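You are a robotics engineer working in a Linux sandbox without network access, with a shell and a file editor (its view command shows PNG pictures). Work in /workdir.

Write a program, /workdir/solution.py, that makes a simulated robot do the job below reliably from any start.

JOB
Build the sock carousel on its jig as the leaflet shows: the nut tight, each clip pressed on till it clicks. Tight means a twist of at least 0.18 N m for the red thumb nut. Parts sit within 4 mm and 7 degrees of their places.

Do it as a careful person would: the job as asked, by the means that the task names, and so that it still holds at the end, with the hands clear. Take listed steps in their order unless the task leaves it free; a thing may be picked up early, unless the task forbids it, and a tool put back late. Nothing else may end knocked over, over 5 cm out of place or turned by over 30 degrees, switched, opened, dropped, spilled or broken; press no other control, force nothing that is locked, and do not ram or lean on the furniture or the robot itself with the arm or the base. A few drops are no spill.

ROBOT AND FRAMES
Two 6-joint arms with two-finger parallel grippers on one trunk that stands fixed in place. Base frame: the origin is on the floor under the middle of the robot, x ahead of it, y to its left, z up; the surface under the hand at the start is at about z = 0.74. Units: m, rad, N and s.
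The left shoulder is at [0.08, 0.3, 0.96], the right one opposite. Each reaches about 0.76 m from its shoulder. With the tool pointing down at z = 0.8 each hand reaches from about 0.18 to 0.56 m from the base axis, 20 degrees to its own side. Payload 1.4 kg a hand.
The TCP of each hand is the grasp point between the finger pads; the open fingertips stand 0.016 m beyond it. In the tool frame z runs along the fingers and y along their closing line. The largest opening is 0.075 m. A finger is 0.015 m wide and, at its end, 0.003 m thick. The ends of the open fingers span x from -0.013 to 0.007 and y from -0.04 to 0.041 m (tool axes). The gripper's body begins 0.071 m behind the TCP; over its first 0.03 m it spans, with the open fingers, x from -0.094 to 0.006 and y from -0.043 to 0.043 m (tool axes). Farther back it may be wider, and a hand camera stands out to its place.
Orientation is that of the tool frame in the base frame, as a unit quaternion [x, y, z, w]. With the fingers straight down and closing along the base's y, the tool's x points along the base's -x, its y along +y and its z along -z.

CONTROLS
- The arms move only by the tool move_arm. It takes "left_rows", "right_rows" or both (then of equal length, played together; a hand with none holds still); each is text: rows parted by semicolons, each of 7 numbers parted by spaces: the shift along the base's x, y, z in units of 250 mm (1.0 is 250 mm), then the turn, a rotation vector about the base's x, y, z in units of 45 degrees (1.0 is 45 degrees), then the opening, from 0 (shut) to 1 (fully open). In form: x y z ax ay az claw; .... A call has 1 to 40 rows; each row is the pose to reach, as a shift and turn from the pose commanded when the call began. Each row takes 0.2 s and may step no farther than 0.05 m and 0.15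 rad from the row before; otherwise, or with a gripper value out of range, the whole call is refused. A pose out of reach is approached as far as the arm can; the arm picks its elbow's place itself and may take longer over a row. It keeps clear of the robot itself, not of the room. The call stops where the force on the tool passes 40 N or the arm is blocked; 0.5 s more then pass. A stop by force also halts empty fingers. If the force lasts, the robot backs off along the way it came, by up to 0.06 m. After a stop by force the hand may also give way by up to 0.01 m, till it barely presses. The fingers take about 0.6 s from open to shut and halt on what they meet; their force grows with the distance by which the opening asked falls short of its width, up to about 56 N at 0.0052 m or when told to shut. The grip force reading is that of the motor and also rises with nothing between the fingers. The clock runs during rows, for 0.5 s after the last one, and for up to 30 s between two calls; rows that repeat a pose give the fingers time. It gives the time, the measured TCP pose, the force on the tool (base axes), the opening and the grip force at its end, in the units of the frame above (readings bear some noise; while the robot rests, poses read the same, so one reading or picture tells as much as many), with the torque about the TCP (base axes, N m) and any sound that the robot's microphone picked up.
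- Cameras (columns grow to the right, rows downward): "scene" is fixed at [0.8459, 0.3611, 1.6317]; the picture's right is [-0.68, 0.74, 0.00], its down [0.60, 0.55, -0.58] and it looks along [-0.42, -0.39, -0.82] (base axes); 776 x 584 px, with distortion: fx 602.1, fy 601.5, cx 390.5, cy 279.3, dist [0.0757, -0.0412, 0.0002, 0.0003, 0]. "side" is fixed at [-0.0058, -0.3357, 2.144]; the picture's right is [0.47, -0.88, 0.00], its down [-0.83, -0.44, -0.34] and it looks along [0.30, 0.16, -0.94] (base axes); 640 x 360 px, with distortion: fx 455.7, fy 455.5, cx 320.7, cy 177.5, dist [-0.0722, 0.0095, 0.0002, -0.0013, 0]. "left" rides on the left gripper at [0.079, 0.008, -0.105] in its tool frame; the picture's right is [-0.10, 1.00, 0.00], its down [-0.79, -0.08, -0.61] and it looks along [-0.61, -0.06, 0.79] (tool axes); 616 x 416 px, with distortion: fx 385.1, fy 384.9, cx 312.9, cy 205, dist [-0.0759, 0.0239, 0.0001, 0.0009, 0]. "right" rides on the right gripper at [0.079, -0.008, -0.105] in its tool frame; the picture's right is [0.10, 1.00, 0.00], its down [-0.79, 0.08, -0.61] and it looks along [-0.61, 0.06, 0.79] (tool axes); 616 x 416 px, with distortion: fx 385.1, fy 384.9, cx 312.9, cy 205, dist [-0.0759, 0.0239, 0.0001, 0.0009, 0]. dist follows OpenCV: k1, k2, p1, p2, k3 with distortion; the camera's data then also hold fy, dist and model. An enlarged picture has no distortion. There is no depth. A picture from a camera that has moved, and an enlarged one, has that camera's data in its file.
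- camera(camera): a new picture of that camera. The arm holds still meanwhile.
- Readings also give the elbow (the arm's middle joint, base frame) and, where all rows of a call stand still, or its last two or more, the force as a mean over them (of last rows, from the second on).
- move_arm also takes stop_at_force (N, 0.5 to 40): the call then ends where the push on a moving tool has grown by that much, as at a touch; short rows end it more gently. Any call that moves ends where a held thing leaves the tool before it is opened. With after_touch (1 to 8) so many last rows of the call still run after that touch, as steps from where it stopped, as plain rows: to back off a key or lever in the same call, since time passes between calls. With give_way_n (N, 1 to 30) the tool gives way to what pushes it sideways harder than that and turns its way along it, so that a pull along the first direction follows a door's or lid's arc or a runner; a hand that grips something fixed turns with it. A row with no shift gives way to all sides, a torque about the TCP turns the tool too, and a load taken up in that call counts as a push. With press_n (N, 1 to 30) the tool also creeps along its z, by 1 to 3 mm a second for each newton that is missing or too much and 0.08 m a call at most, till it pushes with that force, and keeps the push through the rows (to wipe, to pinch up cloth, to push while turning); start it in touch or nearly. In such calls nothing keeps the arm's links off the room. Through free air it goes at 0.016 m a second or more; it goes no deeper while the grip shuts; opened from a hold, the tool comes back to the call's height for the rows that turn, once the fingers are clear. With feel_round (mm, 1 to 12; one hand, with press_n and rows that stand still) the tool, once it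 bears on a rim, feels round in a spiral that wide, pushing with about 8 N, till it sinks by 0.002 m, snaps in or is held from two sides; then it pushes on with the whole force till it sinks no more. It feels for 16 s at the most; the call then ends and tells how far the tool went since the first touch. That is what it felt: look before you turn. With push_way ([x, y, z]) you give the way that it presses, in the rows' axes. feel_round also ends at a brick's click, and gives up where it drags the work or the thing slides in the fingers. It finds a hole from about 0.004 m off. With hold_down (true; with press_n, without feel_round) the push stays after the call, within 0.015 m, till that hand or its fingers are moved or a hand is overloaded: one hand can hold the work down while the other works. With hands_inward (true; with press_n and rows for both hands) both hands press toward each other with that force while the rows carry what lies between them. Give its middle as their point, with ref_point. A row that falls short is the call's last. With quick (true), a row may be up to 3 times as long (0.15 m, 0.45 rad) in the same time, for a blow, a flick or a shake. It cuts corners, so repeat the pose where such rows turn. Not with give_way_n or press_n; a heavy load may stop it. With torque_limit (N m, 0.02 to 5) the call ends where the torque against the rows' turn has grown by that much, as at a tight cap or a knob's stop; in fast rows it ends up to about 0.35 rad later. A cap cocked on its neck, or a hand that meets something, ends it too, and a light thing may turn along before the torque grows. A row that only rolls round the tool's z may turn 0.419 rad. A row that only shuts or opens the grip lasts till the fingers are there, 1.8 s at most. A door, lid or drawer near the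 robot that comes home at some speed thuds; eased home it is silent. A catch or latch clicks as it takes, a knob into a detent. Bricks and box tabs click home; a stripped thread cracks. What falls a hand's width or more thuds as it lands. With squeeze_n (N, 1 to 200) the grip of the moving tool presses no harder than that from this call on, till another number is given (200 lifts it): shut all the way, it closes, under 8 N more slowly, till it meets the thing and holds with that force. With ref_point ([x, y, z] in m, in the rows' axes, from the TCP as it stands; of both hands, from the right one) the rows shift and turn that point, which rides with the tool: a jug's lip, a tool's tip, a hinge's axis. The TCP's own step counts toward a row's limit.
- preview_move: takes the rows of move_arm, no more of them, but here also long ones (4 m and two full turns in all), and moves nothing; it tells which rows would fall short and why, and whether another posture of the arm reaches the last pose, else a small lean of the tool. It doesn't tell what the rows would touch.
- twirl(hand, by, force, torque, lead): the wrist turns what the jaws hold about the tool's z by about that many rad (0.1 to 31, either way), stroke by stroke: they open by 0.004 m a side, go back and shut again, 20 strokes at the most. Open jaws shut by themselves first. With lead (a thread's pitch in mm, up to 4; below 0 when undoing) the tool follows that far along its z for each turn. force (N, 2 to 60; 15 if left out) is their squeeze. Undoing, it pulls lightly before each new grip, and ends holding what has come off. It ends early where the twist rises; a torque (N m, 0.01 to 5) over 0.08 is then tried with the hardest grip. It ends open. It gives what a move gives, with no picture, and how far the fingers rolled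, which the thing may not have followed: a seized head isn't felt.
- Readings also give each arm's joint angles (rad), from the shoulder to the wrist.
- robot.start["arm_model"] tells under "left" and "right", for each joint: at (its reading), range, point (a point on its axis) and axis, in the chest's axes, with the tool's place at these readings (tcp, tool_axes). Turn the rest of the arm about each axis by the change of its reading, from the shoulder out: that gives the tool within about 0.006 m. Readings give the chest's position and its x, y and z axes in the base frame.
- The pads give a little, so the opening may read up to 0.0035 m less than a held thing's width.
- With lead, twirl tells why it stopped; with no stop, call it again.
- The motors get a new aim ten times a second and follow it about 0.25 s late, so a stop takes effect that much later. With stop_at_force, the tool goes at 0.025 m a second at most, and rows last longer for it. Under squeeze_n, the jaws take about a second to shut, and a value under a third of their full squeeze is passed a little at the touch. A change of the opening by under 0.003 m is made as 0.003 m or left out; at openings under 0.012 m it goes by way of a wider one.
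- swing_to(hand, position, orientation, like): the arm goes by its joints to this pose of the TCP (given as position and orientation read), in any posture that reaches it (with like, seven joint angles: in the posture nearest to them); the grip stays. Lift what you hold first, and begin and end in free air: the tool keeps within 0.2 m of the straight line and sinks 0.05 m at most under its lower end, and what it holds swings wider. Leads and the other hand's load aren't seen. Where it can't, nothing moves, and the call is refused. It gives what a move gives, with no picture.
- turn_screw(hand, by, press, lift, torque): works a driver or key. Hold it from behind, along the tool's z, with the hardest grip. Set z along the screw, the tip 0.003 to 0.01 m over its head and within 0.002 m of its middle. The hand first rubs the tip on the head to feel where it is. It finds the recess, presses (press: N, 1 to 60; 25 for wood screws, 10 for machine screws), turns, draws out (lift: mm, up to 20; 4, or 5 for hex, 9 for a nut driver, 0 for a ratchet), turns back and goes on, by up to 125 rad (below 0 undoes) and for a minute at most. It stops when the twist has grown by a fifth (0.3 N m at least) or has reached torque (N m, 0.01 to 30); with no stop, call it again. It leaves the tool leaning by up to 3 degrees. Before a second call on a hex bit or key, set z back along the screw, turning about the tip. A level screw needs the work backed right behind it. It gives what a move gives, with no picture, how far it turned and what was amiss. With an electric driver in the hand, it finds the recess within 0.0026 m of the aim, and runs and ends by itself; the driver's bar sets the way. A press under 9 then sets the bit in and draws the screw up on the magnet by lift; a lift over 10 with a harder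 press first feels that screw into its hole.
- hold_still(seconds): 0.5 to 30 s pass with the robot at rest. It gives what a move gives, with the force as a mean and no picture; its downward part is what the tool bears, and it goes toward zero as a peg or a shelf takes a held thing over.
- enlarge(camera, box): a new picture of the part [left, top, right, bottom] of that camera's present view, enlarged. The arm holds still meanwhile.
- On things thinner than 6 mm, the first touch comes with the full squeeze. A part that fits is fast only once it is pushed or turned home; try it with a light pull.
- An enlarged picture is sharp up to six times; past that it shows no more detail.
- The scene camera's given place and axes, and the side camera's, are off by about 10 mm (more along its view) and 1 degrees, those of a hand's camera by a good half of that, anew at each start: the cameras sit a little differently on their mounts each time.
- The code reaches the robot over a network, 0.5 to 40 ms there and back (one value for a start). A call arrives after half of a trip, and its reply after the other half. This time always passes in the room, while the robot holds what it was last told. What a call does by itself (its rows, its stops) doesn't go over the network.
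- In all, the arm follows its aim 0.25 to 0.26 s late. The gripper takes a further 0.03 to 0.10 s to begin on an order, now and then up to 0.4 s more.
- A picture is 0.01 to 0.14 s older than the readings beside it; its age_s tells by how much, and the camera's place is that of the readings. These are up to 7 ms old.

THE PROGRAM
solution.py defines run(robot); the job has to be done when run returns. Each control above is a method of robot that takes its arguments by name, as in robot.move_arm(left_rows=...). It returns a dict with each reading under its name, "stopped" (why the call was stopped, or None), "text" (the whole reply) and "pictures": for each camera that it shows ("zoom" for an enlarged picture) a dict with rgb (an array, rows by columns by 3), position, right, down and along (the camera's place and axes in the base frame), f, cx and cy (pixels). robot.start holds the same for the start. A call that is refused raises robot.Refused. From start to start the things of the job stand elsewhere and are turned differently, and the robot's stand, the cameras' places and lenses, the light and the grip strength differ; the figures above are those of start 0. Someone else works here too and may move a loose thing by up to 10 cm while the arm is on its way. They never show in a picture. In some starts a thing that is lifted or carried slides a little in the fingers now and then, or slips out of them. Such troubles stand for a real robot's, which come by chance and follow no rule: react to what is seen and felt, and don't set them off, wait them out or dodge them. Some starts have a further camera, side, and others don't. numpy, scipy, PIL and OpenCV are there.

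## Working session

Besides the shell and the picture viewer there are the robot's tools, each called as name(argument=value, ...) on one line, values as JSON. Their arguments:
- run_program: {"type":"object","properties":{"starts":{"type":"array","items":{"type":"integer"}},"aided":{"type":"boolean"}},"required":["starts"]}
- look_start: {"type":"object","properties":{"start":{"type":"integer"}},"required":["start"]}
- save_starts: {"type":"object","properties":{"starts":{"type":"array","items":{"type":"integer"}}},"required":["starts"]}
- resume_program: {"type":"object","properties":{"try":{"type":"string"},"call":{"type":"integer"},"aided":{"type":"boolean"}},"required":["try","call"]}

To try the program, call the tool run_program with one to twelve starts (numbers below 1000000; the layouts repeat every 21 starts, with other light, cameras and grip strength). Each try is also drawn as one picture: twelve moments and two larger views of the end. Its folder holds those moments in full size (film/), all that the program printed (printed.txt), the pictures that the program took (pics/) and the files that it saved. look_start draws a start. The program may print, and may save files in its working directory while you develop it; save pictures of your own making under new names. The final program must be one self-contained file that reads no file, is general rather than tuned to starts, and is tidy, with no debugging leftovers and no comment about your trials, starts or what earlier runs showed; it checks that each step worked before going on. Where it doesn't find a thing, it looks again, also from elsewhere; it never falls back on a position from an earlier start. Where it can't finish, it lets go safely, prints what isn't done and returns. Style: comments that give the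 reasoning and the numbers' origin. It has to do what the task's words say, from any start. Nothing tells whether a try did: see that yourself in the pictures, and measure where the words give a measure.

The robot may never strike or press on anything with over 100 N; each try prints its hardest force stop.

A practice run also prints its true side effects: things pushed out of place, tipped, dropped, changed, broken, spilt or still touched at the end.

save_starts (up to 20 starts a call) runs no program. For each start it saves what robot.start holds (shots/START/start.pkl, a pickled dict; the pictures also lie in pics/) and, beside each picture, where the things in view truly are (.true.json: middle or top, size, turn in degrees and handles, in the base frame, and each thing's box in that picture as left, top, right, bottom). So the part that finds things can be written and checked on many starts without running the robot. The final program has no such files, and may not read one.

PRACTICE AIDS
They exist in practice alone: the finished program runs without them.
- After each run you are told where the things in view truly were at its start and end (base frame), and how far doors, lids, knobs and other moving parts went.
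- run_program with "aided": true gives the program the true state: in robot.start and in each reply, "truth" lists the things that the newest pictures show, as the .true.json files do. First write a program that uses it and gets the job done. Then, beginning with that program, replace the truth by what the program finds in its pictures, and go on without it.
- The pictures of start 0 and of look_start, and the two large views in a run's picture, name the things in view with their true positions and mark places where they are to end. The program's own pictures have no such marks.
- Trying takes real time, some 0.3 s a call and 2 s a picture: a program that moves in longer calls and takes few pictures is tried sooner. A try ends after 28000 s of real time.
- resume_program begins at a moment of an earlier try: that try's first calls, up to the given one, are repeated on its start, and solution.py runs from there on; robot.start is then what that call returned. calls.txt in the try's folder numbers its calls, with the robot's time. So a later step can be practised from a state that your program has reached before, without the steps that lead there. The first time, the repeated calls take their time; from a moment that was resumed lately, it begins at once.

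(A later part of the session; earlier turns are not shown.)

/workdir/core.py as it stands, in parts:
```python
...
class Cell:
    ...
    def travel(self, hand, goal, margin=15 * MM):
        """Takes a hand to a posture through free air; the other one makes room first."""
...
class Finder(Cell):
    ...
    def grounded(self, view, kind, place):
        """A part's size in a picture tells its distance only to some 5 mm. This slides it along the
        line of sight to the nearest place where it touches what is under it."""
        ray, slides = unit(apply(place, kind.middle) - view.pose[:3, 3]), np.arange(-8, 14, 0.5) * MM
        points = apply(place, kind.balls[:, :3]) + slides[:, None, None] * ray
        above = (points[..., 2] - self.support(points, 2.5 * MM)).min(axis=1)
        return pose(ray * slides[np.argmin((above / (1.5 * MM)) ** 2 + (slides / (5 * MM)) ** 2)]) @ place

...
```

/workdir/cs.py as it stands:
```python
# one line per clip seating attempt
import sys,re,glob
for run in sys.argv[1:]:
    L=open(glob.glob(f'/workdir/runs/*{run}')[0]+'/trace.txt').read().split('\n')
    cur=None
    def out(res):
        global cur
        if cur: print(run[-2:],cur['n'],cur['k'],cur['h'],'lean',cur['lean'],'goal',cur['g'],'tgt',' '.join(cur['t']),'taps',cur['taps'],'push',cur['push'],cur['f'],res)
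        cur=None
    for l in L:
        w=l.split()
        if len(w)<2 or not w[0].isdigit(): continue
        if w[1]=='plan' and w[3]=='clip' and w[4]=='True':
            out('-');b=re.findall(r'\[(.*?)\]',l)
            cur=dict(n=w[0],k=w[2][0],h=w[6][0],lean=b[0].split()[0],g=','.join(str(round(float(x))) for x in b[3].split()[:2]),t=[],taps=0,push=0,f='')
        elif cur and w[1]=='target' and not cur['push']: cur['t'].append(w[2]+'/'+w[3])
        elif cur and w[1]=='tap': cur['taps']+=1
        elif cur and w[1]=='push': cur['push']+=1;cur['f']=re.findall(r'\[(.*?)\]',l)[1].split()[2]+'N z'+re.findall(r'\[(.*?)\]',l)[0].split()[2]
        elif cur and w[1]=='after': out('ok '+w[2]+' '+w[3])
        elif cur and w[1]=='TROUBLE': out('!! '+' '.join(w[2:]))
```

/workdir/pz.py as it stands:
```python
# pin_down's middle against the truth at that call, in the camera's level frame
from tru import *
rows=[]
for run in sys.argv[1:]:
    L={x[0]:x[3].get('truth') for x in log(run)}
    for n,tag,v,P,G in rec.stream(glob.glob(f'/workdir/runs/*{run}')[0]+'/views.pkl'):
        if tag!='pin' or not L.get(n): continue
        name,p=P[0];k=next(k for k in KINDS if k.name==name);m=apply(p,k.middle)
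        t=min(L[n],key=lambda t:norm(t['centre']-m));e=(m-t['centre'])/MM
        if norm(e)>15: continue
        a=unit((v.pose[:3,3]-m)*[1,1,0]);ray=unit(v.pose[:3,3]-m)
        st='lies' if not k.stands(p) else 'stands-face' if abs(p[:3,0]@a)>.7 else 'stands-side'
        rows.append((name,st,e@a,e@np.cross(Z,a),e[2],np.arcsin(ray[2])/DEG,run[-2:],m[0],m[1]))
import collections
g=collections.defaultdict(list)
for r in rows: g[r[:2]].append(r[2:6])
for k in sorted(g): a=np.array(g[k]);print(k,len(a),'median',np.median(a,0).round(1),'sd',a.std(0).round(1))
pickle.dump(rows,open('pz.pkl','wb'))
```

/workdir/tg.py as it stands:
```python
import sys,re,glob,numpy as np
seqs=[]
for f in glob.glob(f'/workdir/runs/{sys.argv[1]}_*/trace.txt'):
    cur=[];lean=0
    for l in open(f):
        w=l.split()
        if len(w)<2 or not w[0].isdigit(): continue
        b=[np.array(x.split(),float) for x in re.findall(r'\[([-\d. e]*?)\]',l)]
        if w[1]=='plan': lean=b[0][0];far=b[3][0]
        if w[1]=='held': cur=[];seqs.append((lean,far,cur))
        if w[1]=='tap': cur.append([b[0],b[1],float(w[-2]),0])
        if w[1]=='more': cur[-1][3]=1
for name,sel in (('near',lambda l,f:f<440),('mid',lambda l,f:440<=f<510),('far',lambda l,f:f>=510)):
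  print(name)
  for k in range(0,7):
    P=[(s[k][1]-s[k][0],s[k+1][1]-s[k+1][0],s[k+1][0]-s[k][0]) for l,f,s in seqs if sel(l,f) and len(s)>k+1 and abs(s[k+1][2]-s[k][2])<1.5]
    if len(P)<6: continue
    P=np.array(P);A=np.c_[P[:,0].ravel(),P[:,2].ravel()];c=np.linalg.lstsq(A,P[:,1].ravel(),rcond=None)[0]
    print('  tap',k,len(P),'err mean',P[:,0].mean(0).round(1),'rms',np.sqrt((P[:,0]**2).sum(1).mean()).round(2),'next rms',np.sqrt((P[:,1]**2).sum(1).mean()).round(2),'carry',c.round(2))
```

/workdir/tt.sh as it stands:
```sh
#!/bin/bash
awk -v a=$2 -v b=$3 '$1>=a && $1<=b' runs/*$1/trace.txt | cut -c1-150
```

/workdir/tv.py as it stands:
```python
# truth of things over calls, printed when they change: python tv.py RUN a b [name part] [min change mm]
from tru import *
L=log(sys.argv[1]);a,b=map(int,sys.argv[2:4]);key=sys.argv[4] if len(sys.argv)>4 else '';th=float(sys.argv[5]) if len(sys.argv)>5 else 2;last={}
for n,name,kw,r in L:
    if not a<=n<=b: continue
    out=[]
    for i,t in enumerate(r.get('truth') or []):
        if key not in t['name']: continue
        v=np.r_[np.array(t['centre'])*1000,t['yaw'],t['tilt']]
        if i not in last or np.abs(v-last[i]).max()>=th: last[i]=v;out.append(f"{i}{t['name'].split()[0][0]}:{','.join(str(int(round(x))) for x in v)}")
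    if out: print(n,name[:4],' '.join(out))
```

```bash
cd /workdir; cp -r src src_bak_ctx4
cat ed.py; grep -n "\.opening\b" src/*.py | grep -v "view.opening\|plan.opening)" | cut -c1-170; cat src/30_view.py | sed -n '150,227p'
```

```text
def edit(p,*pairs):
    p='/workdir/src/'+p+'.py';s=open(p).read()
    for a,b in pairs:
        if isinstance(a,tuple):
            i=s.index(a[0]);j=s.index(a[1],i) if a[1] else len(s);s=s[:i]+b+s[j:]
        else:
            assert s.count(a)==1,(p,a,s.count(a));s=s.replace(a,b)
    open(p,'w').write(s)
src/60_hand.py:25:        self.opening = self.width
src/60_hand.py:72:        claw = np.clip(self.opening / WIDEST, 0, 1)
src/60_hand.py:138:        self.opening = opening
src/60_hand.py:142:        balls = hand_balls(self.name, max(self.width, self.opening) if opening is None else opening)
src/70_cell.py:214:            hand.opening = (WIDEST, 45 * MM)[min(own, 1)]
src/75_parts.py:287:        hand.opening = 0.0
src/85_handle.py:79:        hand.opening, self.attempt = plan.opening, (hand, plan.place @ grasp.before)
src/85_handle.py:97:            hand.slide(lift(-(plan.opening - grasp.width) / 2 * abs(tool[2, 1]) - 2.5 * MM))
src/85_handle.py:124:        hand.opening, hand.grip, self.attempt = 0.0, np.eye(4), (hand, start)
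src/90_build.py:34:            self.trace("plan", None, plan.part.kind.name, plan.final, plan.cost, plan.hand.name, np.array([plan.grasp.lean, plan.grasp.swivel, plan.gra
src/90_build.py:225:        hand.opening, self.attempt = 42 * MM, (hand, nut.place @ grasp)
    def match(self, seen, width):
        """Each point's distance to its likeliest step, and the weight that it deserves."""
        miss = self.found - self.offsets(seen)[:, None]
        weight = self.strength / (1 + (miss / width) ** 2) ** 2
        best = weight.argmax(axis=1)[:, None]
        return np.take_along_axis(miss, best, 1)[:, 0], np.take_along_axis(weight, best, 1)[:, 0]

    def rate_moves(self, moves, rates, blur):
        """How well each move lays the points on steps running their way, as a score up to 1.
        rates tells how far each point goes in the picture for each of a move's numbers."""
        pick = slice(None, None, len(self) // 300 + 1)
        uv = self.uv[pick, None] + moves @ rates[pick]
        dx, dy, products = self.view.slopes(blur)
        xx, xy, yy = sample(products, uv).transpose(2, 0, 1)
        nx, ny = self.across[pick].T[:, :, None]
        across = np.maximum(xx * nx * nx + 2 * xy * nx * ny + yy * ny * ny, 0)
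        fit = np.sqrt(across) - 0.7 * np.sqrt(np.maximum(xx + yy - across, 0))
        if self.tint is not None:
            inward, tint = self.inward[pick, None], self.tint.astype(np.float32)
            rise = (sample(dx @ tint, uv) * nx + sample(dy @ tint, uv) * ny) * inward
            fit = np.where(inward != 0, np.minimum(fit, 2.5 * rise), fit)
        return (np.clip(fit, -0.05, 0.2) * self.view.inside(uv)).mean(axis=0) / 0.2

    def best_shift(self, reach):
        """The best shift in the picture, up to reach pixels, and its score."""
        coarse = max(1, int(reach / 20))
        moves = grid_of(*[np.arange(-reach, reach + 1, coarse)] * 2)
        scores = self.rate_moves(moves, np.tile(np.eye(2), (len(self), 1, 1)), coarse)
        return moves[scores.argmax()], scores.max()


def search_edges(targets, moves, step):
    """The best of a lattice of small moves, step metres apart, where a fit might stick half way.
    The targets are as for fit_edges."""
    scores, blur = -1e-6 * np.abs(moves).sum(axis=1), None
    for view, shape, place, blockers in targets:
        seen = place(np.zeros(moves.shape[1]))
        edges = Edges(view, shape, seen, blockers, 2.5)
        if len(edges) >= 8:
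            blur = blur or max(1, round(0.6 * step * view.f / norm(apply(seen, edges.points).mean(axis=0))))
            rates = np.stack([view.pixels(apply(place(s), edges.points)) - edges.uv for s in np.eye(moves.shape[1]) * 1e-5], 1) * 1e5
            scores = scores + len(edges) * edges.rate_moves(moves, rates, blur)
    return moves[scores.argmax()]


def fit_edges(targets, spread, schedule=(12, 6, 3), spacing=5.0, start=None):
    """Finds the parameters that lay shapes on the edges of pictures.

    A target is (view, shape, place, blockers), where place(v) is the shape's pose in the
    camera's frame for parameters v. spread is the standard deviation of each parameter before
    the pictures were seen, or their covariance. schedule lists the search widths in pixels.
    Returns v, its covariance and, for each target, the share of edge points that were matched."""
    spread = np.asarray(spread, float)
    prior = np.linalg.inv(spread) if spread.ndim == 2 else np.diag(spread ** -2)
    v = np.zeros(len(prior)) if start is None else start
    steps = np.eye(len(v)) * 1e-5
    info, scores = prior, [0.0] * len(targets)
    for reach in schedule:
        sets = []
        for k, (view, shape, place, blockers) in enumerate(targets):
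            seen = place(v)
            edges = Edges(view, shape, seen, blockers, max(spacing, reach / 2))
            scores[k] = 0.0
            if len(edges) >= 8:
                here = edges.offsets(seen)
                rates = np.array([edges.offsets(place(v + s)) - here for s in steps]).T * 1e5
                sets.append((k, edges.search(reach), place, rates))
        for width in np.maximum(reach * np.array([0.7, 0.5, 0.35, 0.25]), 0.9):
            info, pull = prior.copy(), -prior @ v
            for k, edges, place, rates in sets:
                miss, weight = edges.match(place(v), width)
                scores[k] = float(weight.mean())
                # Neighbouring points share their errors: they count as good to 1.5 widths each.
                weight = weight / (1.5 * width) ** 2
                info += rates.T @ (rates * weight[:, None])
                pull += rates.T @ (miss * weight)
            v = v + np.linalg.solve(info, pull)
    return v, np.linalg.inv(info), scores
```

```bash
cd /workdir && ls && wc -l src/*.py && cat src/10_base.py src/40_arm.py
```

```text
G.pkl
__pycache__
alltruth.pkl
arms.pkl
ba1.pkl
ba1.py
ba2.py
ba3.py
blue.pkl
build.py
cal0.pkl
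cal1.py
cal2.py
cal8.pkl
core.py
cs.py
d1.py
d2.py
d3.py
d4.py
det.py
dev.py
disc.pkl
e1.py
e2.py
e3.py
e4.py
ed.py
feas.py
fing.pkl
fing.py
fing2.py
full.py
hard.py
kin0.py
kin1.pkl
kin1.py
kin2.py
kin3.py
layout.pkl
mk.py
montage.py
ms.py
nut.pkl
nut2.pkl
nv.py
p1.py
parts.pkl
pics
pz.pkl
pz.py
q1.py
q2.py
q3.py
q4.py
q5.py
q6.py
q7.py
q8.py
q9.py
rec.py
ref1.py
ref2.py
rel.py
runs
s1.txt
s2.pkl
s2.txt
s2old.pkl
sc.py
scenes.pkl
shots
show.py
sim.py
solution.py
src
src_bak_ctx3
src_bak_ctx4
start0
stats.py
t.py
t1.py
t2.py
tg.py
tight.pkl
top0.py
tru.py
ts.pkl
ts.py
ts2.py
tt.sh
tv.py
v
xl.py
    95 src/10_base.py
    71 src/20_shape.py
   227 src/30_view.py
   219 src/40_arm.py
   153 src/45_things.py
    78 src/50_find.py
    81 src/55_room.py
   149 src/60_hand.py
   243 src/70_cell.py
   366 src/75_parts.py
   304 src/80_plan.py
   353 src/85_handle.py
   360 src/90_build.py
  2699 total
import contextlib
import copy
import functools
from types import SimpleNamespace

import cv2
import numpy as np
from scipy.optimize import linear_sum_assignment
from scipy.spatial import ConvexHull
from scipy.spatial.transform import Rotation

MM = 0.001
DEG = np.pi / 180
X, Y, Z = np.eye(3)


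# ---------------------------------------------------------------- poses (4 x 4 matrices)

def rot(vector):
    return cv2.Rodrigues(np.asarray(vector, float))[0]


def rotvec(matrix):
    return Rotation.from_matrix(matrix[:3, :3]).as_rotvec()


def pose(position=(0, 0, 0), rotation=None):
    t = np.eye(4)
    t[:3, 3] = position
    if rotation is not None:
        t[:3, :3] = rotation
    return t


def shift(x=0.0, y=0.0, z=0.0):
    return pose((x, y, z))


def turn(axis, angle):
    return pose(rotation=rot(np.asarray(axis) * angle))


def inv(t):
    return pose(-t[:3, :3].T @ t[:3, 3], t[:3, :3].T)


def apply(t, points):
    return np.asarray(points) @ t[:3, :3].T + t[:3, 3]


def twist(v):
    """The pose made of a shift v[:3] and a rotation vector v[3:]."""
    return pose(v[:3], rot(v[3:]))


def untwist(t):
    return np.r_[t[:3, 3], rotvec(t)]


def nudge(t, v):
    """t shifted by v[:3] and turned about its own origin by v[3:], both in the outer axes."""
    return pose(t[:3, 3] + v[:3], rot(v[3:]) @ t[:3, :3])


def gap(a, b):
    """The nudge that takes pose a to pose b."""
    return np.r_[b[:3, 3] - a[:3, 3], rotvec(b[:3, :3] @ a[:3, :3].T)]


def unit(v):
    return v / max(np.linalg.norm(v), 1e-12)


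def norm(v):
    return float(np.linalg.norm(v))


def wrap(angle, period=2 * np.pi):
    return (angle + period / 2) % period - period / 2


def heading(v):
    return np.arctan2(v[1], v[0])


def grid_of(*axes):
    return np.stack(np.meshgrid(*axes, indexing="ij"), -1).reshape(-1, len(axes))


def ramp(value, low, high):
    return np.clip((value - low) / (high - low), 0, 1)


def angle_between(a, b):
    return np.arccos(np.clip(unit(a) @ unit(b), -1, 1))


# ---------------------------------------------------------------- the arms and their calibration

SIDE = {"left": 1, "right": -1}
# Joint ranges, link lengths and offsets are those of robot.start["arm_model"].
LOW = np.array([-2.583, -1.536, 0.035, -1.536, 0.035, -2.059])
HIGH = np.array([3.019, 2.059, 3.054, 1.536, 3.107, 2.059])
UPRIGHT = np.array([0, 0, 1, 1, 1, 0]) * np.pi / 2
UPPER_ARM, FOREARM, FOREARM_KINK = 0.264, np.hypot(0.245, 0.06), np.arctan2(0.06, 0.245)
WRIST, TOOL_LENGTH, TOOL_OFFSET = 0.074, 0.1663, 0.044
DOWN = np.diag([-1.0, 1.0, -1.0])
# A hand's camera in its tool frame, as the pictures' data give it.
MOUNT = {"left": twist(np.array([78.75, 7.95, -105.1, -495.8, -547.0, 1602.3]) * MM),
         "right": twist(np.array([79.4, -8.1, -104.8, -534.2, -484.0, 1415.9]) * MM)}


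def arm_base(hand):
    return np.array([0.06, 0.3 * SIDE[hand], 0.96])


def chain(hand, q):
    """The tool's pose, and a point on each joint's axis and that axis, at joint angles q."""
    s = SIDE[hand]
    out = np.array([np.cos(q[0]), -s * np.sin(q[0]), 0])
    side = np.array([-out[1], out[0], 0])

    def lean(angle):
        return np.sin(angle) * out + np.cos(angle) * Z

    pitch = q[1] + q[2] + q[3]
    ahead, wrist_axis = lean(pitch), lean(pitch - np.pi / 2)
    shoulder = arm_base(hand) + 0.02 * out
    elbow = shoulder + UPPER_ARM * lean(q[1])
    knuckle = elbow + FOREARM * lean(q[1] + q[2] - FOREARM_KINK)
    wrist = knuckle + WRIST * ahead
    swing, roll = s * (q[4] - np.pi / 2), -s * q[5]
    z = np.cos(swing) * ahead + np.sin(swing) * side
    across = np.cos(swing) * side - np.sin(swing) * ahead
    x = -np.cos(roll) * wrist_axis + np.sin(roll) * across
    y = np.sin(roll) * wrist_axis + np.cos(roll) * across
    tool = pose(wrist + TOOL_LENGTH * z + TOOL_OFFSET * x, np.array([x, y, z]).T)
    return (tool, np.array([arm_base(hand), shoulder, elbow, knuckle, wrist, wrist]),
            np.array([-s * Z, side, side, side, s * wrist_axis, -s * z]))


def forward(hand, q):
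    return chain(hand, q)[0]


def inverse(hand, tool):
    """The joint angles for a tool pose, or for many, elbow up; NaN where the arm is too short."""
    s = SIDE[hand]
    x, z = tool[..., :3, 0], tool[..., :3, 2]
    wrist = tool[..., :3, 3] - TOOL_LENGTH * z - TOOL_OFFSET * x - arm_base(hand)
    azimuth = np.arctan2(wrist[..., 1], wrist[..., 0])

    def split(v):
        return (v[..., 0] * np.cos(azimuth) + v[..., 1] * np.sin(azimuth),
                v[..., 1] * np.cos(azimuth) - v[..., 0] * np.sin(azimuth), v[..., 2])

    (x_out, x_side, x_up), (z_out, z_side, z_up), (out, _, up) = split(x), split(z), split(wrist)
    pitch = np.arctan2(z_out, z_up) % (2 * np.pi)
    sin, cos = np.sin(pitch), np.cos(pitch)
    r, h = out - 0.02 - WRIST * sin, up - WRIST * cos
    d = np.hypot(r, h)
    d = np.where((d > 0.05) & (d < UPPER_ARM + FOREARM), d, np.nan)
    shoulder = np.arctan2(r, h) - np.arccos((UPPER_ARM ** 2 + d * d - FOREARM ** 2) / (2 * UPPER_ARM * d))
    elbow = np.arccos((d * d - UPPER_ARM ** 2 - FOREARM ** 2) / (2 * UPPER_ARM * FOREARM)) + FOREARM_KINK
    swing = np.arcsin(np.clip(z_side, -1, 1))
    roll = np.arctan2(np.cos(swing) * x_side - np.sin(swing) * (sin * x_out + cos * x_up), cos * x_out - sin * x_up)
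    return np.stack([-s * azimuth, shoulder, elbow, pitch - shoulder - elbow, np.pi / 2 + s * swing, -s * roll], -1)


def jacobian(hand, q, point=None):
    """How a point that rides on the tool shifts, and the tool turns, for each joint."""
    tool, points, axes = chain(hand, q)
    return np.vstack([np.cross(axes, (tool[:3, 3] if point is None else point) - points).T, axes.T])


def gravity(hand, q):
    """The joints' torques from the arm's own weight, with masses guessed from its size."""
    tool, points, axes = chain(hand, q)
    centres = np.array([points[0], *((points[1:4] + points[2:5]) / 2), points[5], apply(tool, [-0.044, 0, -0.09])])
    masses = np.triu(np.tile([0, 1.4, 1.0, 0.45, 0.4, 0.7], (6, 1)))
    lever = masses @ centres - masses.sum(axis=1)[:, None] * points
    return 9.81 * (lever[:, 0] * axes[:, 1] - lever[:, 1] * axes[:, 0])


def cross_matrix(v):
    return np.array([[0, -v[2], v[1]], [v[2], 0, -v[0]], [-v[1], v[0], 0]])


def moved_with(origin, point):
    """The nudge at point that goes with a nudge of a rigid body at origin."""
    m = np.eye(6)
    m[:3, 3:] = -cross_matrix(point - origin)
    return m


def both(rotation):
    return np.kron(np.eye(2), rotation[:3, :3])


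class Calibration:
    """Where the arms, the cameras and the jig truly are, fitted to all pictures of the jig.

    An arm has three sets of unknowns: its joints' errors, the place of its base and the place
    of its camera. A joint's true angle is its reading plus five terms: an offset, a sag with the
    load, a slack that the load takes up, a slack that trails the last motion, and a scale error."""

    JOINT_MEAN = np.array([[0, 0, 0, 0, 0, 0], [0, 0.02, 0, 0.4, 0.2, 0], [0, 0, 0, 0, 0.1, 0],
                           [-0.13, -0.02, 0, -0.02, -0.08, -0.25], [0, 0, 0, 0, 0, 0]]) * DEG
    JOINT_SPREAD = np.array([[0.5, 0.5, 0.5, 3.5, 2.5, 4], [0.01, 0.05, 0.1, 0.4, 0.4, 0.01],
                             [0.01, 0.01, 0.01, 0.1, 0.1, 0.01], [0.06, 0.03, 0.05, 0.05, 0.05, 0.15],
                             [0.2, 0.2, 0.2, 0.2, 0.2, 0.15]]) * DEG
    # What these terms leave unexplained in one posture, as joint angles.
    LEFT_OVER = np.array([0.06, 0.04, 0.04, 0.08, 0.08, 0.12]) * DEG
    SLOTS = {"left": slice(0, 42), "right": slice(42, 84), "scene": slice(84, 90), "side": slice(90, 96),
             "jig": slice(96, 102)}

    def __init__(self):
        # Measured against the level table, the arms' bases lean back by about 0.9 degrees.
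        hand_mean = np.r_[self.JOINT_MEAN.ravel(), 0, 0, -5 * MM, 0, -0.9 * DEG, np.zeros(7)]
        hand_spread = np.r_[self.JOINT_SPREAD.ravel(), [20 * MM] * 3, np.array([0.12, 0.2, 0.6]) * DEG, [5 * MM] * 3, [0.6 * DEG] * 3]
        fixed_spread = [10 * MM, 10 * MM, 20 * MM] + [1 * DEG] * 3
        self.mean = np.r_[hand_mean, hand_mean, np.zeros(18)]
        # The jig stands level on the table; its place on it is open.
        spread = np.r_[hand_spread, hand_spread, fixed_spread, fixed_spread, 0.05, 0.05, 1e-5, 1e-5, 1e-5, 1.0]
        self.prior = np.diag(spread ** -2)
        # The fingertips lie only some millimetres from their reading, though they lean by
        # degrees: in an ordinary posture, an arm's errors nearly cancel at the TCP.
        for hand, side in SIDE.items():
            usual = pose((0.4, 0.25 * side, 0.85), DOWN)
            rates, first = np.zeros((3, len(spread))), self.SLOTS[hand].start
            rates[:, first:first + 6] = jacobian(hand, inverse(hand, usual))[:3]
            rates[:, first + 30:first + 36] = moved_with(arm_base(hand), usual[:3, 3])[:3]
            self.prior += rates.T @ rates / (4 * MM) ** 2
        self.x = self.mean.copy()
        self.covariance = np.linalg.inv(self.prior)
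        self.jig_guess = np.eye(4)
        self.sightings = []

    @property
    def jig(self):
        return nudge(self.jig_guess, self.x[self.SLOTS["jig"]])

    @staticmethod
    def terms(hand, q, trail):
        load = gravity(hand, q)
        return np.array([np.ones(6), load, np.tanh(load / 0.05), trail, q - UPRIGHT])

    def error(self, hand, terms):
        return (self.x[self.SLOTS[hand]][:30].reshape(5, 6) * terms).sum(axis=0)

    def base(self, hand):
        return nudge(pose(arm_base(hand)), self.x[self.SLOTS[hand]][30:36]) @ pose(-arm_base(hand))

    def tool(self, hand, q, trail=np.zeros(6)):
        """The tool's true pose when the joints read q."""
        return self.base(hand) @ forward(hand, q + self.error(hand, self.terms(hand, q, trail)))

    def rough_joints(self, hand, tools):
        """What the joints read, but for sag and slack, when the tool truly has these poses."""
        return inverse(hand, inv(self.base(hand)) @ tools) - self.x[self.SLOTS[hand]][:6]

    def joints(self, hand, tool, trail=np.zeros(6)):
        """What the joints read when the tool truly has this pose."""
        rough = self.rough_joints(hand, tool)
        return rough + self.x[self.SLOTS[hand]][:6] - self.error(hand, self.terms(hand, rough, trail))

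    def mount(self, camera):
        error = twist(self.x[self.SLOTS[camera]][-6:])
        return MOUNT[camera] @ error if camera in MOUNT else error

    def camera(self, view):
        hand = view.camera
        if hand in MOUNT:
            return self.base(hand) @ forward(hand, view.q + self.error(hand, view.terms)) @ self.mount(hand)
        return view.given @ self.mount(hand)

    def predict(self, view, thing):
        """The pose of the jig or of the camera's own hand in the camera's frame, how it changes
        with the unknowns, and the covariance that the model leaves unexplained."""
        camera, jig = self.camera(view), self.jig
        rates, noise = np.zeros((6, len(self.x))), np.diag([0.2 * MM] * 3 + [0.05 * DEG] * 3) ** 2
        seen = inv(camera) @ jig if thing == "jig" else inv(self.mount(view.camera))
        slot = self.SLOTS[view.camera]
        rates[:, slot.stop - 6:slot.stop] = -moved_with(np.zeros(3), seen[:3, 3])
        if thing == "jig":
            rates[:, self.SLOTS["jig"]] = both(camera.T)
            if view.camera in MOUNT:
                joints = -both(camera.T) @ jacobian(view.camera, view.q, jig[:3, 3])
                rates[:, slot.start:slot.start + 30] = np.tile(joints, 5) * view.terms.ravel()
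                rates[:, slot.start + 30:slot.start + 36] = -both(camera.T) @ moved_with(arm_base(view.camera), jig[:3, 3])
                noise += joints @ np.diag(self.LEFT_OVER ** 2) @ joints.T
        return seen, rates, noise

    def expect(self, view, thing):
        """That pose, and the covariance of its error."""
        seen, rates, noise = self.predict(view, thing)
        return seen, noise + rates @ self.covariance @ rates.T

    def add(self, view, thing, seen, covariance):
        self.sightings.append((view.without_picture(), thing, seen, covariance))
        for _ in range(3 if len(self.sightings) < 20 else 1):
            info = self.prior.copy()
            pull = info @ (self.mean - self.x)
            for view, thing, seen, covariance in self.sightings:
                expected, rates, noise = self.predict(view, thing)
                miss = gap(expected, seen)
                weight = np.linalg.inv(covariance + noise)
                # A sighting that stays far from the rest is a wrong match: it counts for less.
                unsure = covariance + noise + rates @ self.covariance @ rates.T
                weight /= 1 + (miss @ np.linalg.solve(unsure, miss) / 25) ** 2
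                info += rates.T @ weight @ rates
                pull += rates.T @ weight @ miss
            self.x += np.linalg.solve(info, pull)
        self.covariance = np.linalg.inv(info)
```

```bash
cd /workdir && cat src/60_hand.py src/70_cell.py
```

```text
# ---------------------------------------------------------------- moving a hand

WIDEST = 75 * MM


class Trouble(Exception):
    """A step didn't work; whoever catches this looks again and tries anew."""


class Lacking(Exception):
    """Something is missing without which the work can't go on."""


class Hand:
    """One arm. Poses that go in and out are true ones; the calibration turns them into readings."""

    def __init__(self, robot, name, calibration):
        self.robot, self.name, self.calibration = robot, name, calibration
        self.q, self.trail, self.reply = None, np.zeros(6), None
        self.held = self.grip = None
        self.heard = ""
        self.note(robot.start)
        self.opening = self.width
        self.any_view = View(robot.start["pictures"][name], name)
        self.any_view.rgb = self.any_view.tones = None

    def note(self, reply):
        self.reply = reply
        self.read = pose(reply[self.name + "_position"], Rotation.from_quat(reply[self.name + "_orientation"]).as_matrix())
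        q = inverse(self.name, self.read)
        if np.isnan(q).any():
            q = np.delete(reply[self.name + "_joint angles"], 2)
        if self.q is not None:
            # A joint that turns back takes up its slack within about 0.006 rad.
            self.trail = np.clip(self.trail + (q - self.q) / 0.003, -1, 1)
        self.q, self.width, self.heard = q, reply[self.name + "_grip_width"], self.heard + str(reply.get("heard", ""))
        self.force, self.torque = np.array(reply[self.name + "_wrist_force"]), np.array(reply[self.name + "_torque"])
        return reply

    @property
    def tool(self):
        return self.calibration.tool(self.name, self.q, self.trail)

    def frame(self, points, margin):
        """The part of the camera's picture that shows some points, with a margin in metres round them."""
        view = self.any_view
        seen = apply(inv(self.tool @ self.calibration.mount(self.name)), points)
        uv = np.clip(view.pixels(seen), 0, view.size - 1)
        half = (np.ptp(uv, axis=0) / 2 + margin * view.f / seen[:, 2].mean()) / view.size
        half = np.clip(half.max(), 0.125, 0.49) * view.size
        middle = np.clip((uv.min(axis=0) + uv.max(axis=0)) / 2, half, view.size - 1 - half)
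        return [*(middle - half), *(middle + half)]

    def zoom(self, points, margin):
        return self.look(self.frame(points, margin))

    def look(self, box=None):
        if box is None:
            view = View(self.robot.camera(camera=self.name)["pictures"][self.name], self.name)
        else:
            view = View(self.robot.enlarge(camera=self.name, box=[int(b) for b in box])["pictures"]["zoom"], self.name)
        q = inverse(self.name, view.given @ inv(MOUNT[self.name]))
        view.q = self.q if np.isnan(q).any() else q
        view.terms = Calibration.terms(self.name, view.q, self.trail)
        view.pose, view.opening = self.calibration.camera(view), self.width
        return view

    def play(self, steps, **options):
        """Plays rows; a step is a shift and a turn from the pose commanded so far."""
        claw = np.clip(self.opening / WIDEST, 0, 1)
        rows = "; ".join(" ".join(f"{v:.6f}" for v in (*(s[:3] / 0.25), *(s[3:] / (45 * DEG)), claw)) for s in steps)
        reply = self.note(self.robot.move_arm(**{self.name + "_rows": rows}, **options))
        if self.held is not None and self.width < 1 * MM:
            raise Trouble(f"the {self.held.kind.name} slipped out of the fingers")
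        if "out of reach" in reply["text"]:
            raise Trouble(f"the {self.name} arm can't reach a pose")
        return reply

    def slide(self, step, pace=0.03, rest=0, **options):
        """Moves straight by a step, pace metres to the row."""
        count = int(max(norm(step[:3]) / pace, norm(step[3:]) / 0.12)) + 1
        return self.play([step * min(k / count, 1) for k in range(1, count + rest + 1)], **options)

    def joints_for(self, tool, trail=np.zeros(6)):
        q = self.calibration.joints(self.name, tool, trail)
        if np.isnan(q).any():
            raise Trouble("a pose is out of reach")
        return q

    def step_to(self, tool):
        """The step that brings the tool truly to a pose, with the slack that the joints take up."""
        here, there = self.calibration.rough_joints(self.name, np.array([self.tool, tool]))
        return gap(self.read, forward(self.name, self.joints_for(tool, np.clip(self.trail + np.nan_to_num(there - here) / 0.0008, -1, 1))))

    def settle(self, tool, within=1 * MM, pace=0.03, tries=4):
        """Goes straight to a pose, and makes up for what the soft joints leave undone."""
        for _ in range(tries):
            miss = gap(self.tool, tool)
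            if norm(miss[:3]) < within and norm(miss[3:]) < 0.5 * DEG + within / 0.2:
                break
            if self.slide(self.step_to(tool), pace)["stopped"]:
                raise Trouble("the arm was stopped: " + str(self.reply["stopped"]))
        return gap(self.tool, tool)

    def sweep(self, postures):
        """Follows straight lines in joint angles through the postures."""
        path = np.vstack([np.linspace(a, b, int(np.abs(b - a).max() / 0.015) + 2)[1:]
                          for a, b in zip([self.q] + postures, postures)])
        poses = [forward(self.name, q) for q in path]
        while poses:
            steps, last, origin = [], np.zeros(6), self.read
            # A row may step 0.05 m and 0.15 rad; the first and last ones are shorter, to ease the arm.
            while poses and len(steps) < 39 and norm(last[3:]) < 2.5:
                ease = 0.55 if not steps or len(poses) < 8 else 1.0
                step = gap(origin, poses.pop(0))
                while poses:
                    ahead = gap(origin, poses[0])
                    if norm((ahead - last)[:3]) > 0.048 * ease or norm((ahead - last)[3:]) > 0.145 * ease:
                        break
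                    step = ahead
                    poses.pop(0)
                steps.append(step)
                last = step
            if self.play(steps)["stopped"]:
                raise Trouble("the arm was stopped: " + str(self.reply["stopped"]))

    def trace_path(self, tools, rest=0, **options):
        """Moves through true poses, one to a row, the first being about where the tool is. Whatever
        push the hand exerts there is kept up on the way."""
        rough = self.calibration.rough_joints(self.name, np.array(tools))
        trails = np.vstack([self.trail, np.clip(np.diff(rough, axis=0) / 0.003, -1, 1)])
        reads = [forward(self.name, self.joints_for(tool, trail)) for tool, trail in zip(tools, trails)]
        return self.play([gap(reads[0], read) for read in reads[1:] + reads[-1:] * rest], **options)

    def open(self, opening, **options):
        self.opening = opening
        return self.play([np.zeros(6)], **options)

    def balls(self, opening=None):
        balls = hand_balls(self.name, max(self.width, self.opening) if opening is None else opening)
        return balls if self.held is None else np.vstack([balls, carried(self.grip, self.held.kind.balls)])

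    def solids(self):
        """This arm as an obstacle to the other one."""
        balls = np.vstack([arm_balls(self.name, self.q), carried(self.tool, np.array([(-10, 0, -10, 45), (-44, 0, -70, 80), (85, 0, -112, 25)]) * MM),
                           np.c_[np.linspace(arm_base(self.name), chain(self.name, self.q)[1][2], 4), np.full(4, 0.05)]])
        return [Solid(pose(b[:3]), -np.full(3, b[3] / MM + 15), np.full(3, b[3] / MM + 15), True) for b in balls]


# ---------------------------------------------------------------- the work place

def aimed(z, x_hint):
    """Axes with this z, and x as near to the hint as can be."""
    z = unit(np.asarray(z, float))
    x = unit(x_hint - (x_hint @ z) * z)
    return np.array([x, np.cross(z, x), z]).T


class Part:
    def __init__(self, kind, place):
        self.kind, self.place = kind, place
        self.fitted, self.sharp = False, 0.0

    @property
    def middle(self):
        return apply(self.place, self.kind.middle)

    def solids(self):
        return [s.at(self.place) for s in self.kind.solids]


class Cell:
    """The robot, and what it knows of the things on the table."""

    # Drawn in and turned outward, a hand is clear of the table and of the other arm's work.
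    PARKED = np.array([-0.6, -0.25, 1.75, 1.3, np.pi / 2, 0])

    def __init__(self, robot):
        self.robot, self.calibration = robot, Calibration()
        self.hands = {name: Hand(robot, name, self.calibration) for name in SIDE}
        self.leaflet = self.board = self.table = self.hub = self.last_laid = None
        self.parts, self.last_seen = [], np.array([0.4, 0, TABLE])
        self.jig_known = self.surveyed = self.tight = False
        self.turned = 0.0
        # The hand and the pose with which a part is being taken or fitted, and those with which that went wrong.
        self.attempt, self.shunned, self.fumbles = None, [], 0
        self.random = np.random.default_rng(0)

    @property
    def jig(self):
        return self.calibration.jig

    def other(self, hand):
        return self.hands["left" if hand.name == "right" else "right"]

    def obstacles(self, without=()):
        solids = [TABLE_SOLID] + TRUNK_SOLIDS
        for place, pieces in ((self.jig if self.jig_known else None, JIG_SOLIDS), (self.leaflet, LEAFLET_SOLIDS), (self.board, BOARD_SOLIDS),
                              (self.table, WALL_SOLIDS)):
            solids += [s.at(place) for s in pieces if place is not None]
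        held = [hand.held for hand in self.hands.values()]
        return solids + [s for part in self.parts if part not in held and part not in without for s in part.solids()]

    def room_at(self, hand, postures, balls, solids):
        """The clearance of an arm in each posture."""
        tools = np.array([self.calibration.tool(hand.name, q) for q in postures])
        postures, balls = np.array(postures), carried(tools, balls)
        return np.minimum(clearance(np.concatenate([balls, arm_balls(hand.name, postures)], axis=1), solids),
                          own_room(hand.name, postures, balls) + 10 * MM)

    def route(self, hand, goal, margin):
        """Postures to pass on the way to goal, or None. An end may have less room than the
        margin; the way then has to gain room as it leaves that end."""
        balls, solids = hand.balls(), self.obstacles() + self.other(hand).solids()
        ends = np.minimum(self.room_at(hand, [hand.q, goal], balls, solids), margin) - 1.5 * MM

        def free(a, b):
            path = np.linspace(a, b, int(np.abs(b - a).max() / 0.04) + 3)
            need = np.minimum(ends[0] + 0.05 * np.abs(path - hand.q).max(axis=1), ends[1] + 0.05 * np.abs(path - goal).max(axis=1))
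            return np.all(self.room_at(hand, path, balls, solids) >= np.minimum(need, margin))

        def raised(q, height, way=Z):
            high = inverse(hand.name, pose(height * way) @ forward(hand.name, q))
            return high if np.isfinite(strain(high)) else drawn_in(q, height / 0.3)

        def drawn_in(q, share):
            return q + share * (np.r_[q[0], 0.1, 1.5, 1.3, q[4:]] - q)

        def arches(a, b):
            yield [b]
            for lifted, amounts in ((raised, (0.04, 0.09, 0.15)), (drawn_in, (0.5, 1))):
                for amount in amounts:
                    first, last = lifted(a, amount), lifted(b, amount)
                    yield from ([lifted((a + b) / 2, amount), b], [first, b], [last, b], [first, last, b])
            for _ in range(10):
                between = self.random.uniform(np.minimum(a, b), np.maximum(a, b))
                yield [raised(a, 0.06), drawn_in(between, self.random.random()), raised(b, 0.06), b]

        def doorway(q):
            """The roomiest of some postures that can be had straight from one in a narrow place."""
            near = [q] + [raised(q, self.random.uniform(0.03, 0.09), unit(self.random.normal(size=3) + Z)) for _ in range(30)]
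            return next((near[k] for k in np.argsort(-self.room_at(hand, near, balls, solids)) if free(q, near[k])), q)

        def ways():
            yield from arches(hand.q, goal)
            for _ in range(2):
                first, last = doorway(hand.q), doorway(goal)
                yield from ([first] + way + [goal] for way in arches(first, last))

        return next((way for way in ways() if all(free(a, b) for a, b in zip([hand.q] + way, way))), None)

    def travel(self, hand, goal, margin=15 * MM):
        """Takes a hand to a posture through free air; the other one makes room first."""
        other = self.other(hand)
        if goal is not self.PARKED and np.abs(other.q - self.PARKED).max() > 0.2:
            self.travel(other, self.PARKED)
        way = self.route(hand, goal, margin) or self.route(hand, goal, margin / 2) or self.route(hand, goal, 2 * MM)
        if way is None:
            raise Trouble(f"no free way for the {hand.name} arm")
        hand.sweep(way)

    def fixed_views(self):
        views = []
        for name in self.robot.start["pictures"]:
            if name not in SIDE:
                view = View(self.robot.camera(camera=name)["pictures"][name], name)
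                view.pose = self.calibration.camera(view)
                views.append(view)
        return views

    # ------------------------------------------------------------ finding the jig, and calibrating on it

    def blockers(self, view, without=()):
        """What may stand between a camera and a thing, in the camera's frame."""
        back = inv(view.pose)
        things = [(part.kind.shape, back @ part.place, 1.5 * MM) for part in self.parts
                  if part not in without and view.inside(view.project(part.middle), -150)
                  and all(part is not hand.held for hand in self.hands.values())]
        if view.camera in SIDE:
            hand, own = self.hands[view.camera], inv(self.calibration.mount(view.camera))
            things.append((hand_shape(view.opening), own, 1.2 * MM))
            if hand.held is not None and hand.held not in without:
                things.append((hand.held.kind.shape, own @ hand.grip, 2 * MM))
        return things

    def sight_fingers(self, view):
        """The fingers in a hand's own picture tell where its camera sits."""
        shape = Shape(fingers(view.opening, 4))
        shape.sharp[:] = False
        seen = inv(self.calibration.mount(view.camera))
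        offset, _ = Edges(view, shape, seen, spacing=3).best_shift(28)
        seen = nudge(seen, np.r_[offset / view.f * 0.12, 0, 0, 0, 0])
        x, covariance, (score,) = fit_edges([(view, shape, lambda x: nudge(seen, x), ())], [5 * MM] * 3 + [1 * DEG] * 3, (14, 9, 5, 3))
        if score > 0.45:
            self.calibration.add(view, "hand", nudge(seen, x), covariance + np.diag([0.3 * MM] * 3 + [0.3 * DEG] * 3) ** 2)
            view.pose = self.calibration.camera(view)
        return score > 0.45

    def sight_jig(self, view):
        """Fits the jig to a view, and adds that to the calibration. Tells whether it was seen."""
        seen, unsure = self.calibration.expect(view, "jig")
        blockers = self.blockers(view)
        doubt = np.sqrt(unsure[0, 0] + unsure[1, 1]) / seen[2, 3] * view.f
        hub = HUB if not any(part.fitted for part in self.parts) else None
        if doubt > 6:
            offset, _ = Edges(view, RIM, seen, blockers).best_shift(int(min(3.5 * doubt, 130)))
            moved = np.r_[(view.pixels(seen[:3, 3]) + offset - view.centre) / view.f, 1]
            seen = pose(rotation=rot(np.cross(unit(seen[:3, 3]), unit(moved)))) @ seen
            x, _, _ = fit_edges([(view, RIM, lambda x: nudge(seen, x), blockers)], [0.01, 0.01, 0.02, 0.07, 0.07, 0.07], (24, 16, 10, 5))
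            seen = nudge(seen, x)
        if hub and (doubt > 6 or np.trace(unsure[3:, 3:]) > (2 * DEG) ** 2):
            turns = np.arange(-36, 36, 3) * DEG
            scores = [Edges(view, hub, seen @ turn(Z, a), blockers, 2.5).best_shift(3)[1] for a in turns]
            seen = seen @ turn(Z, turns[np.argmax(scores)])
        targets = [(view, shape, lambda x: nudge(seen, x), blockers) for shape in (RIM, hub) if shape]
        x, covariance, scores = fit_edges(targets, [5 * MM] * 3 + [3 * DEG] * 3, (8, 5, 3))
        if scores[0] < 0.3 or scores[-1] < 0.25:
            return False
        self.calibration.add(view, "jig", nudge(seen, x), covariance)
        view.pose = self.calibration.camera(view)
        return True

    def viewpoints(self, hand, point, distances, count):
        """Random postures from which a hand's camera has a point just above its fingertips."""
        tools = []
        for _ in range(count):
            lean = rot(np.r_[self.random.uniform(-0.8, 0.8, 2), 0])
            axes = lean @ rot(Z * self.random.uniform(-np.pi, np.pi)) @ DOWN
            camera = pose(rotation=axes) @ self.calibration.mount(hand.name)
            ray = unit(np.array([self.random.uniform(-0.2, 0.2), self.random.uniform(-0.3, -0.2), 1]))
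            tools.append(pose(point - apply(camera, ray * self.random.uniform(*distances)), axes))
        postures = self.calibration.rough_joints(hand.name, np.array(tools))
        return postures[strain(postures) < 0.8]

    def calibrate(self, hand, count=8):
        """Looks at the jig from the postures that teach most about this arm. Returns the views."""
        solids = self.obstacles()
        postures = self.viewpoints(hand, self.jig[:3, 3], (0.2, 0.42), 1500)[:150]
        room = self.room_at(hand, postures, hand_balls(hand.name, WIDEST), solids)
        views = []
        for q in postures[room > 0.035]:
            view = SimpleNamespace(camera=hand.name, q=q, terms=Calibration.terms(hand.name, q, np.zeros(6)))
            camera = self.calibration.camera(view)
            view.steep, view.distance = -unit(self.jig[:3, 3] - camera[:3, 3])[2], norm(self.jig[:3, 3] - camera[:3, 3])
            if view.steep > 0.55:
                views.append(view)
        seen, own, taken = 0, 0, []

        def worth(view):
            if seen == 0:
                return view.steep - 3 * abs(view.distance - 0.3) - 0.1 * np.abs(view.q - hand.q).max()
            _, rates, noise = self.calibration.predict(view, "jig")
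            noise = noise + np.diag([1.5 * MM] * 3 + [0.6 * DEG] * 3) ** 2 * view.distance ** 2
            gain = np.linalg.slogdet(np.eye(6) + np.linalg.solve(noise, rates @ self.calibration.covariance @ rates.T))[1]
            return gain - 0.15 * gain * np.abs(view.q - hand.q).max()

        for _ in range(2 * count):
            if seen == count or not views:
                break
            goal = views.pop(int(np.argmax([worth(v) for v in views]))).q
            hand.opening = (WIDEST, 45 * MM)[min(own, 1)]
            self.travel(hand, goal, 30 * MM)
            view = hand.look()
            if own < 2:
                own += self.sight_fingers(view)
            seen += self.sight_jig(view)
            taken.append(view)
        if seen < 3:
            raise Trouble(f"the {hand.name} camera doesn't find the jig")
        return taken

    def locate_jig(self):
        """Finds the jig roughly: in the first pictures, then with the arms out of the way, then
        with the hands' cameras from several places."""
        views = [View(picture, name) for name, picture in self.robot.start["pictures"].items()]
        for hand in self.hands.values():
            self.travel(hand, self.PARKED)
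        fixed = self.fixed_views()
        finds = [find_rim(view) for view in views + fixed]
        for name, azimuth in (("left", 0.4), ("right", 0.4), ("left", -0.1), ("right", -0.1), ("left", 0.8), ("right", 0.8)):
            # The board and the floor score up to about 0.4.
            if max(score for _, score in finds) > 0.55:
                break
            self.travel(self.hands[name], np.array([azimuth, 0, 1.3, 1.3, np.pi / 2, 0]))
            finds.append(find_rim(self.hands[name].look()))
        middle, score = max(finds, key=lambda find: find[1])
        if score < 0.45:
            raise Trouble("the jig isn't to be seen")
        self.calibration.jig_guess, self.jig_known = pose(middle), True
        self.leaflet, _ = find_leaflet(fixed, middle)
```

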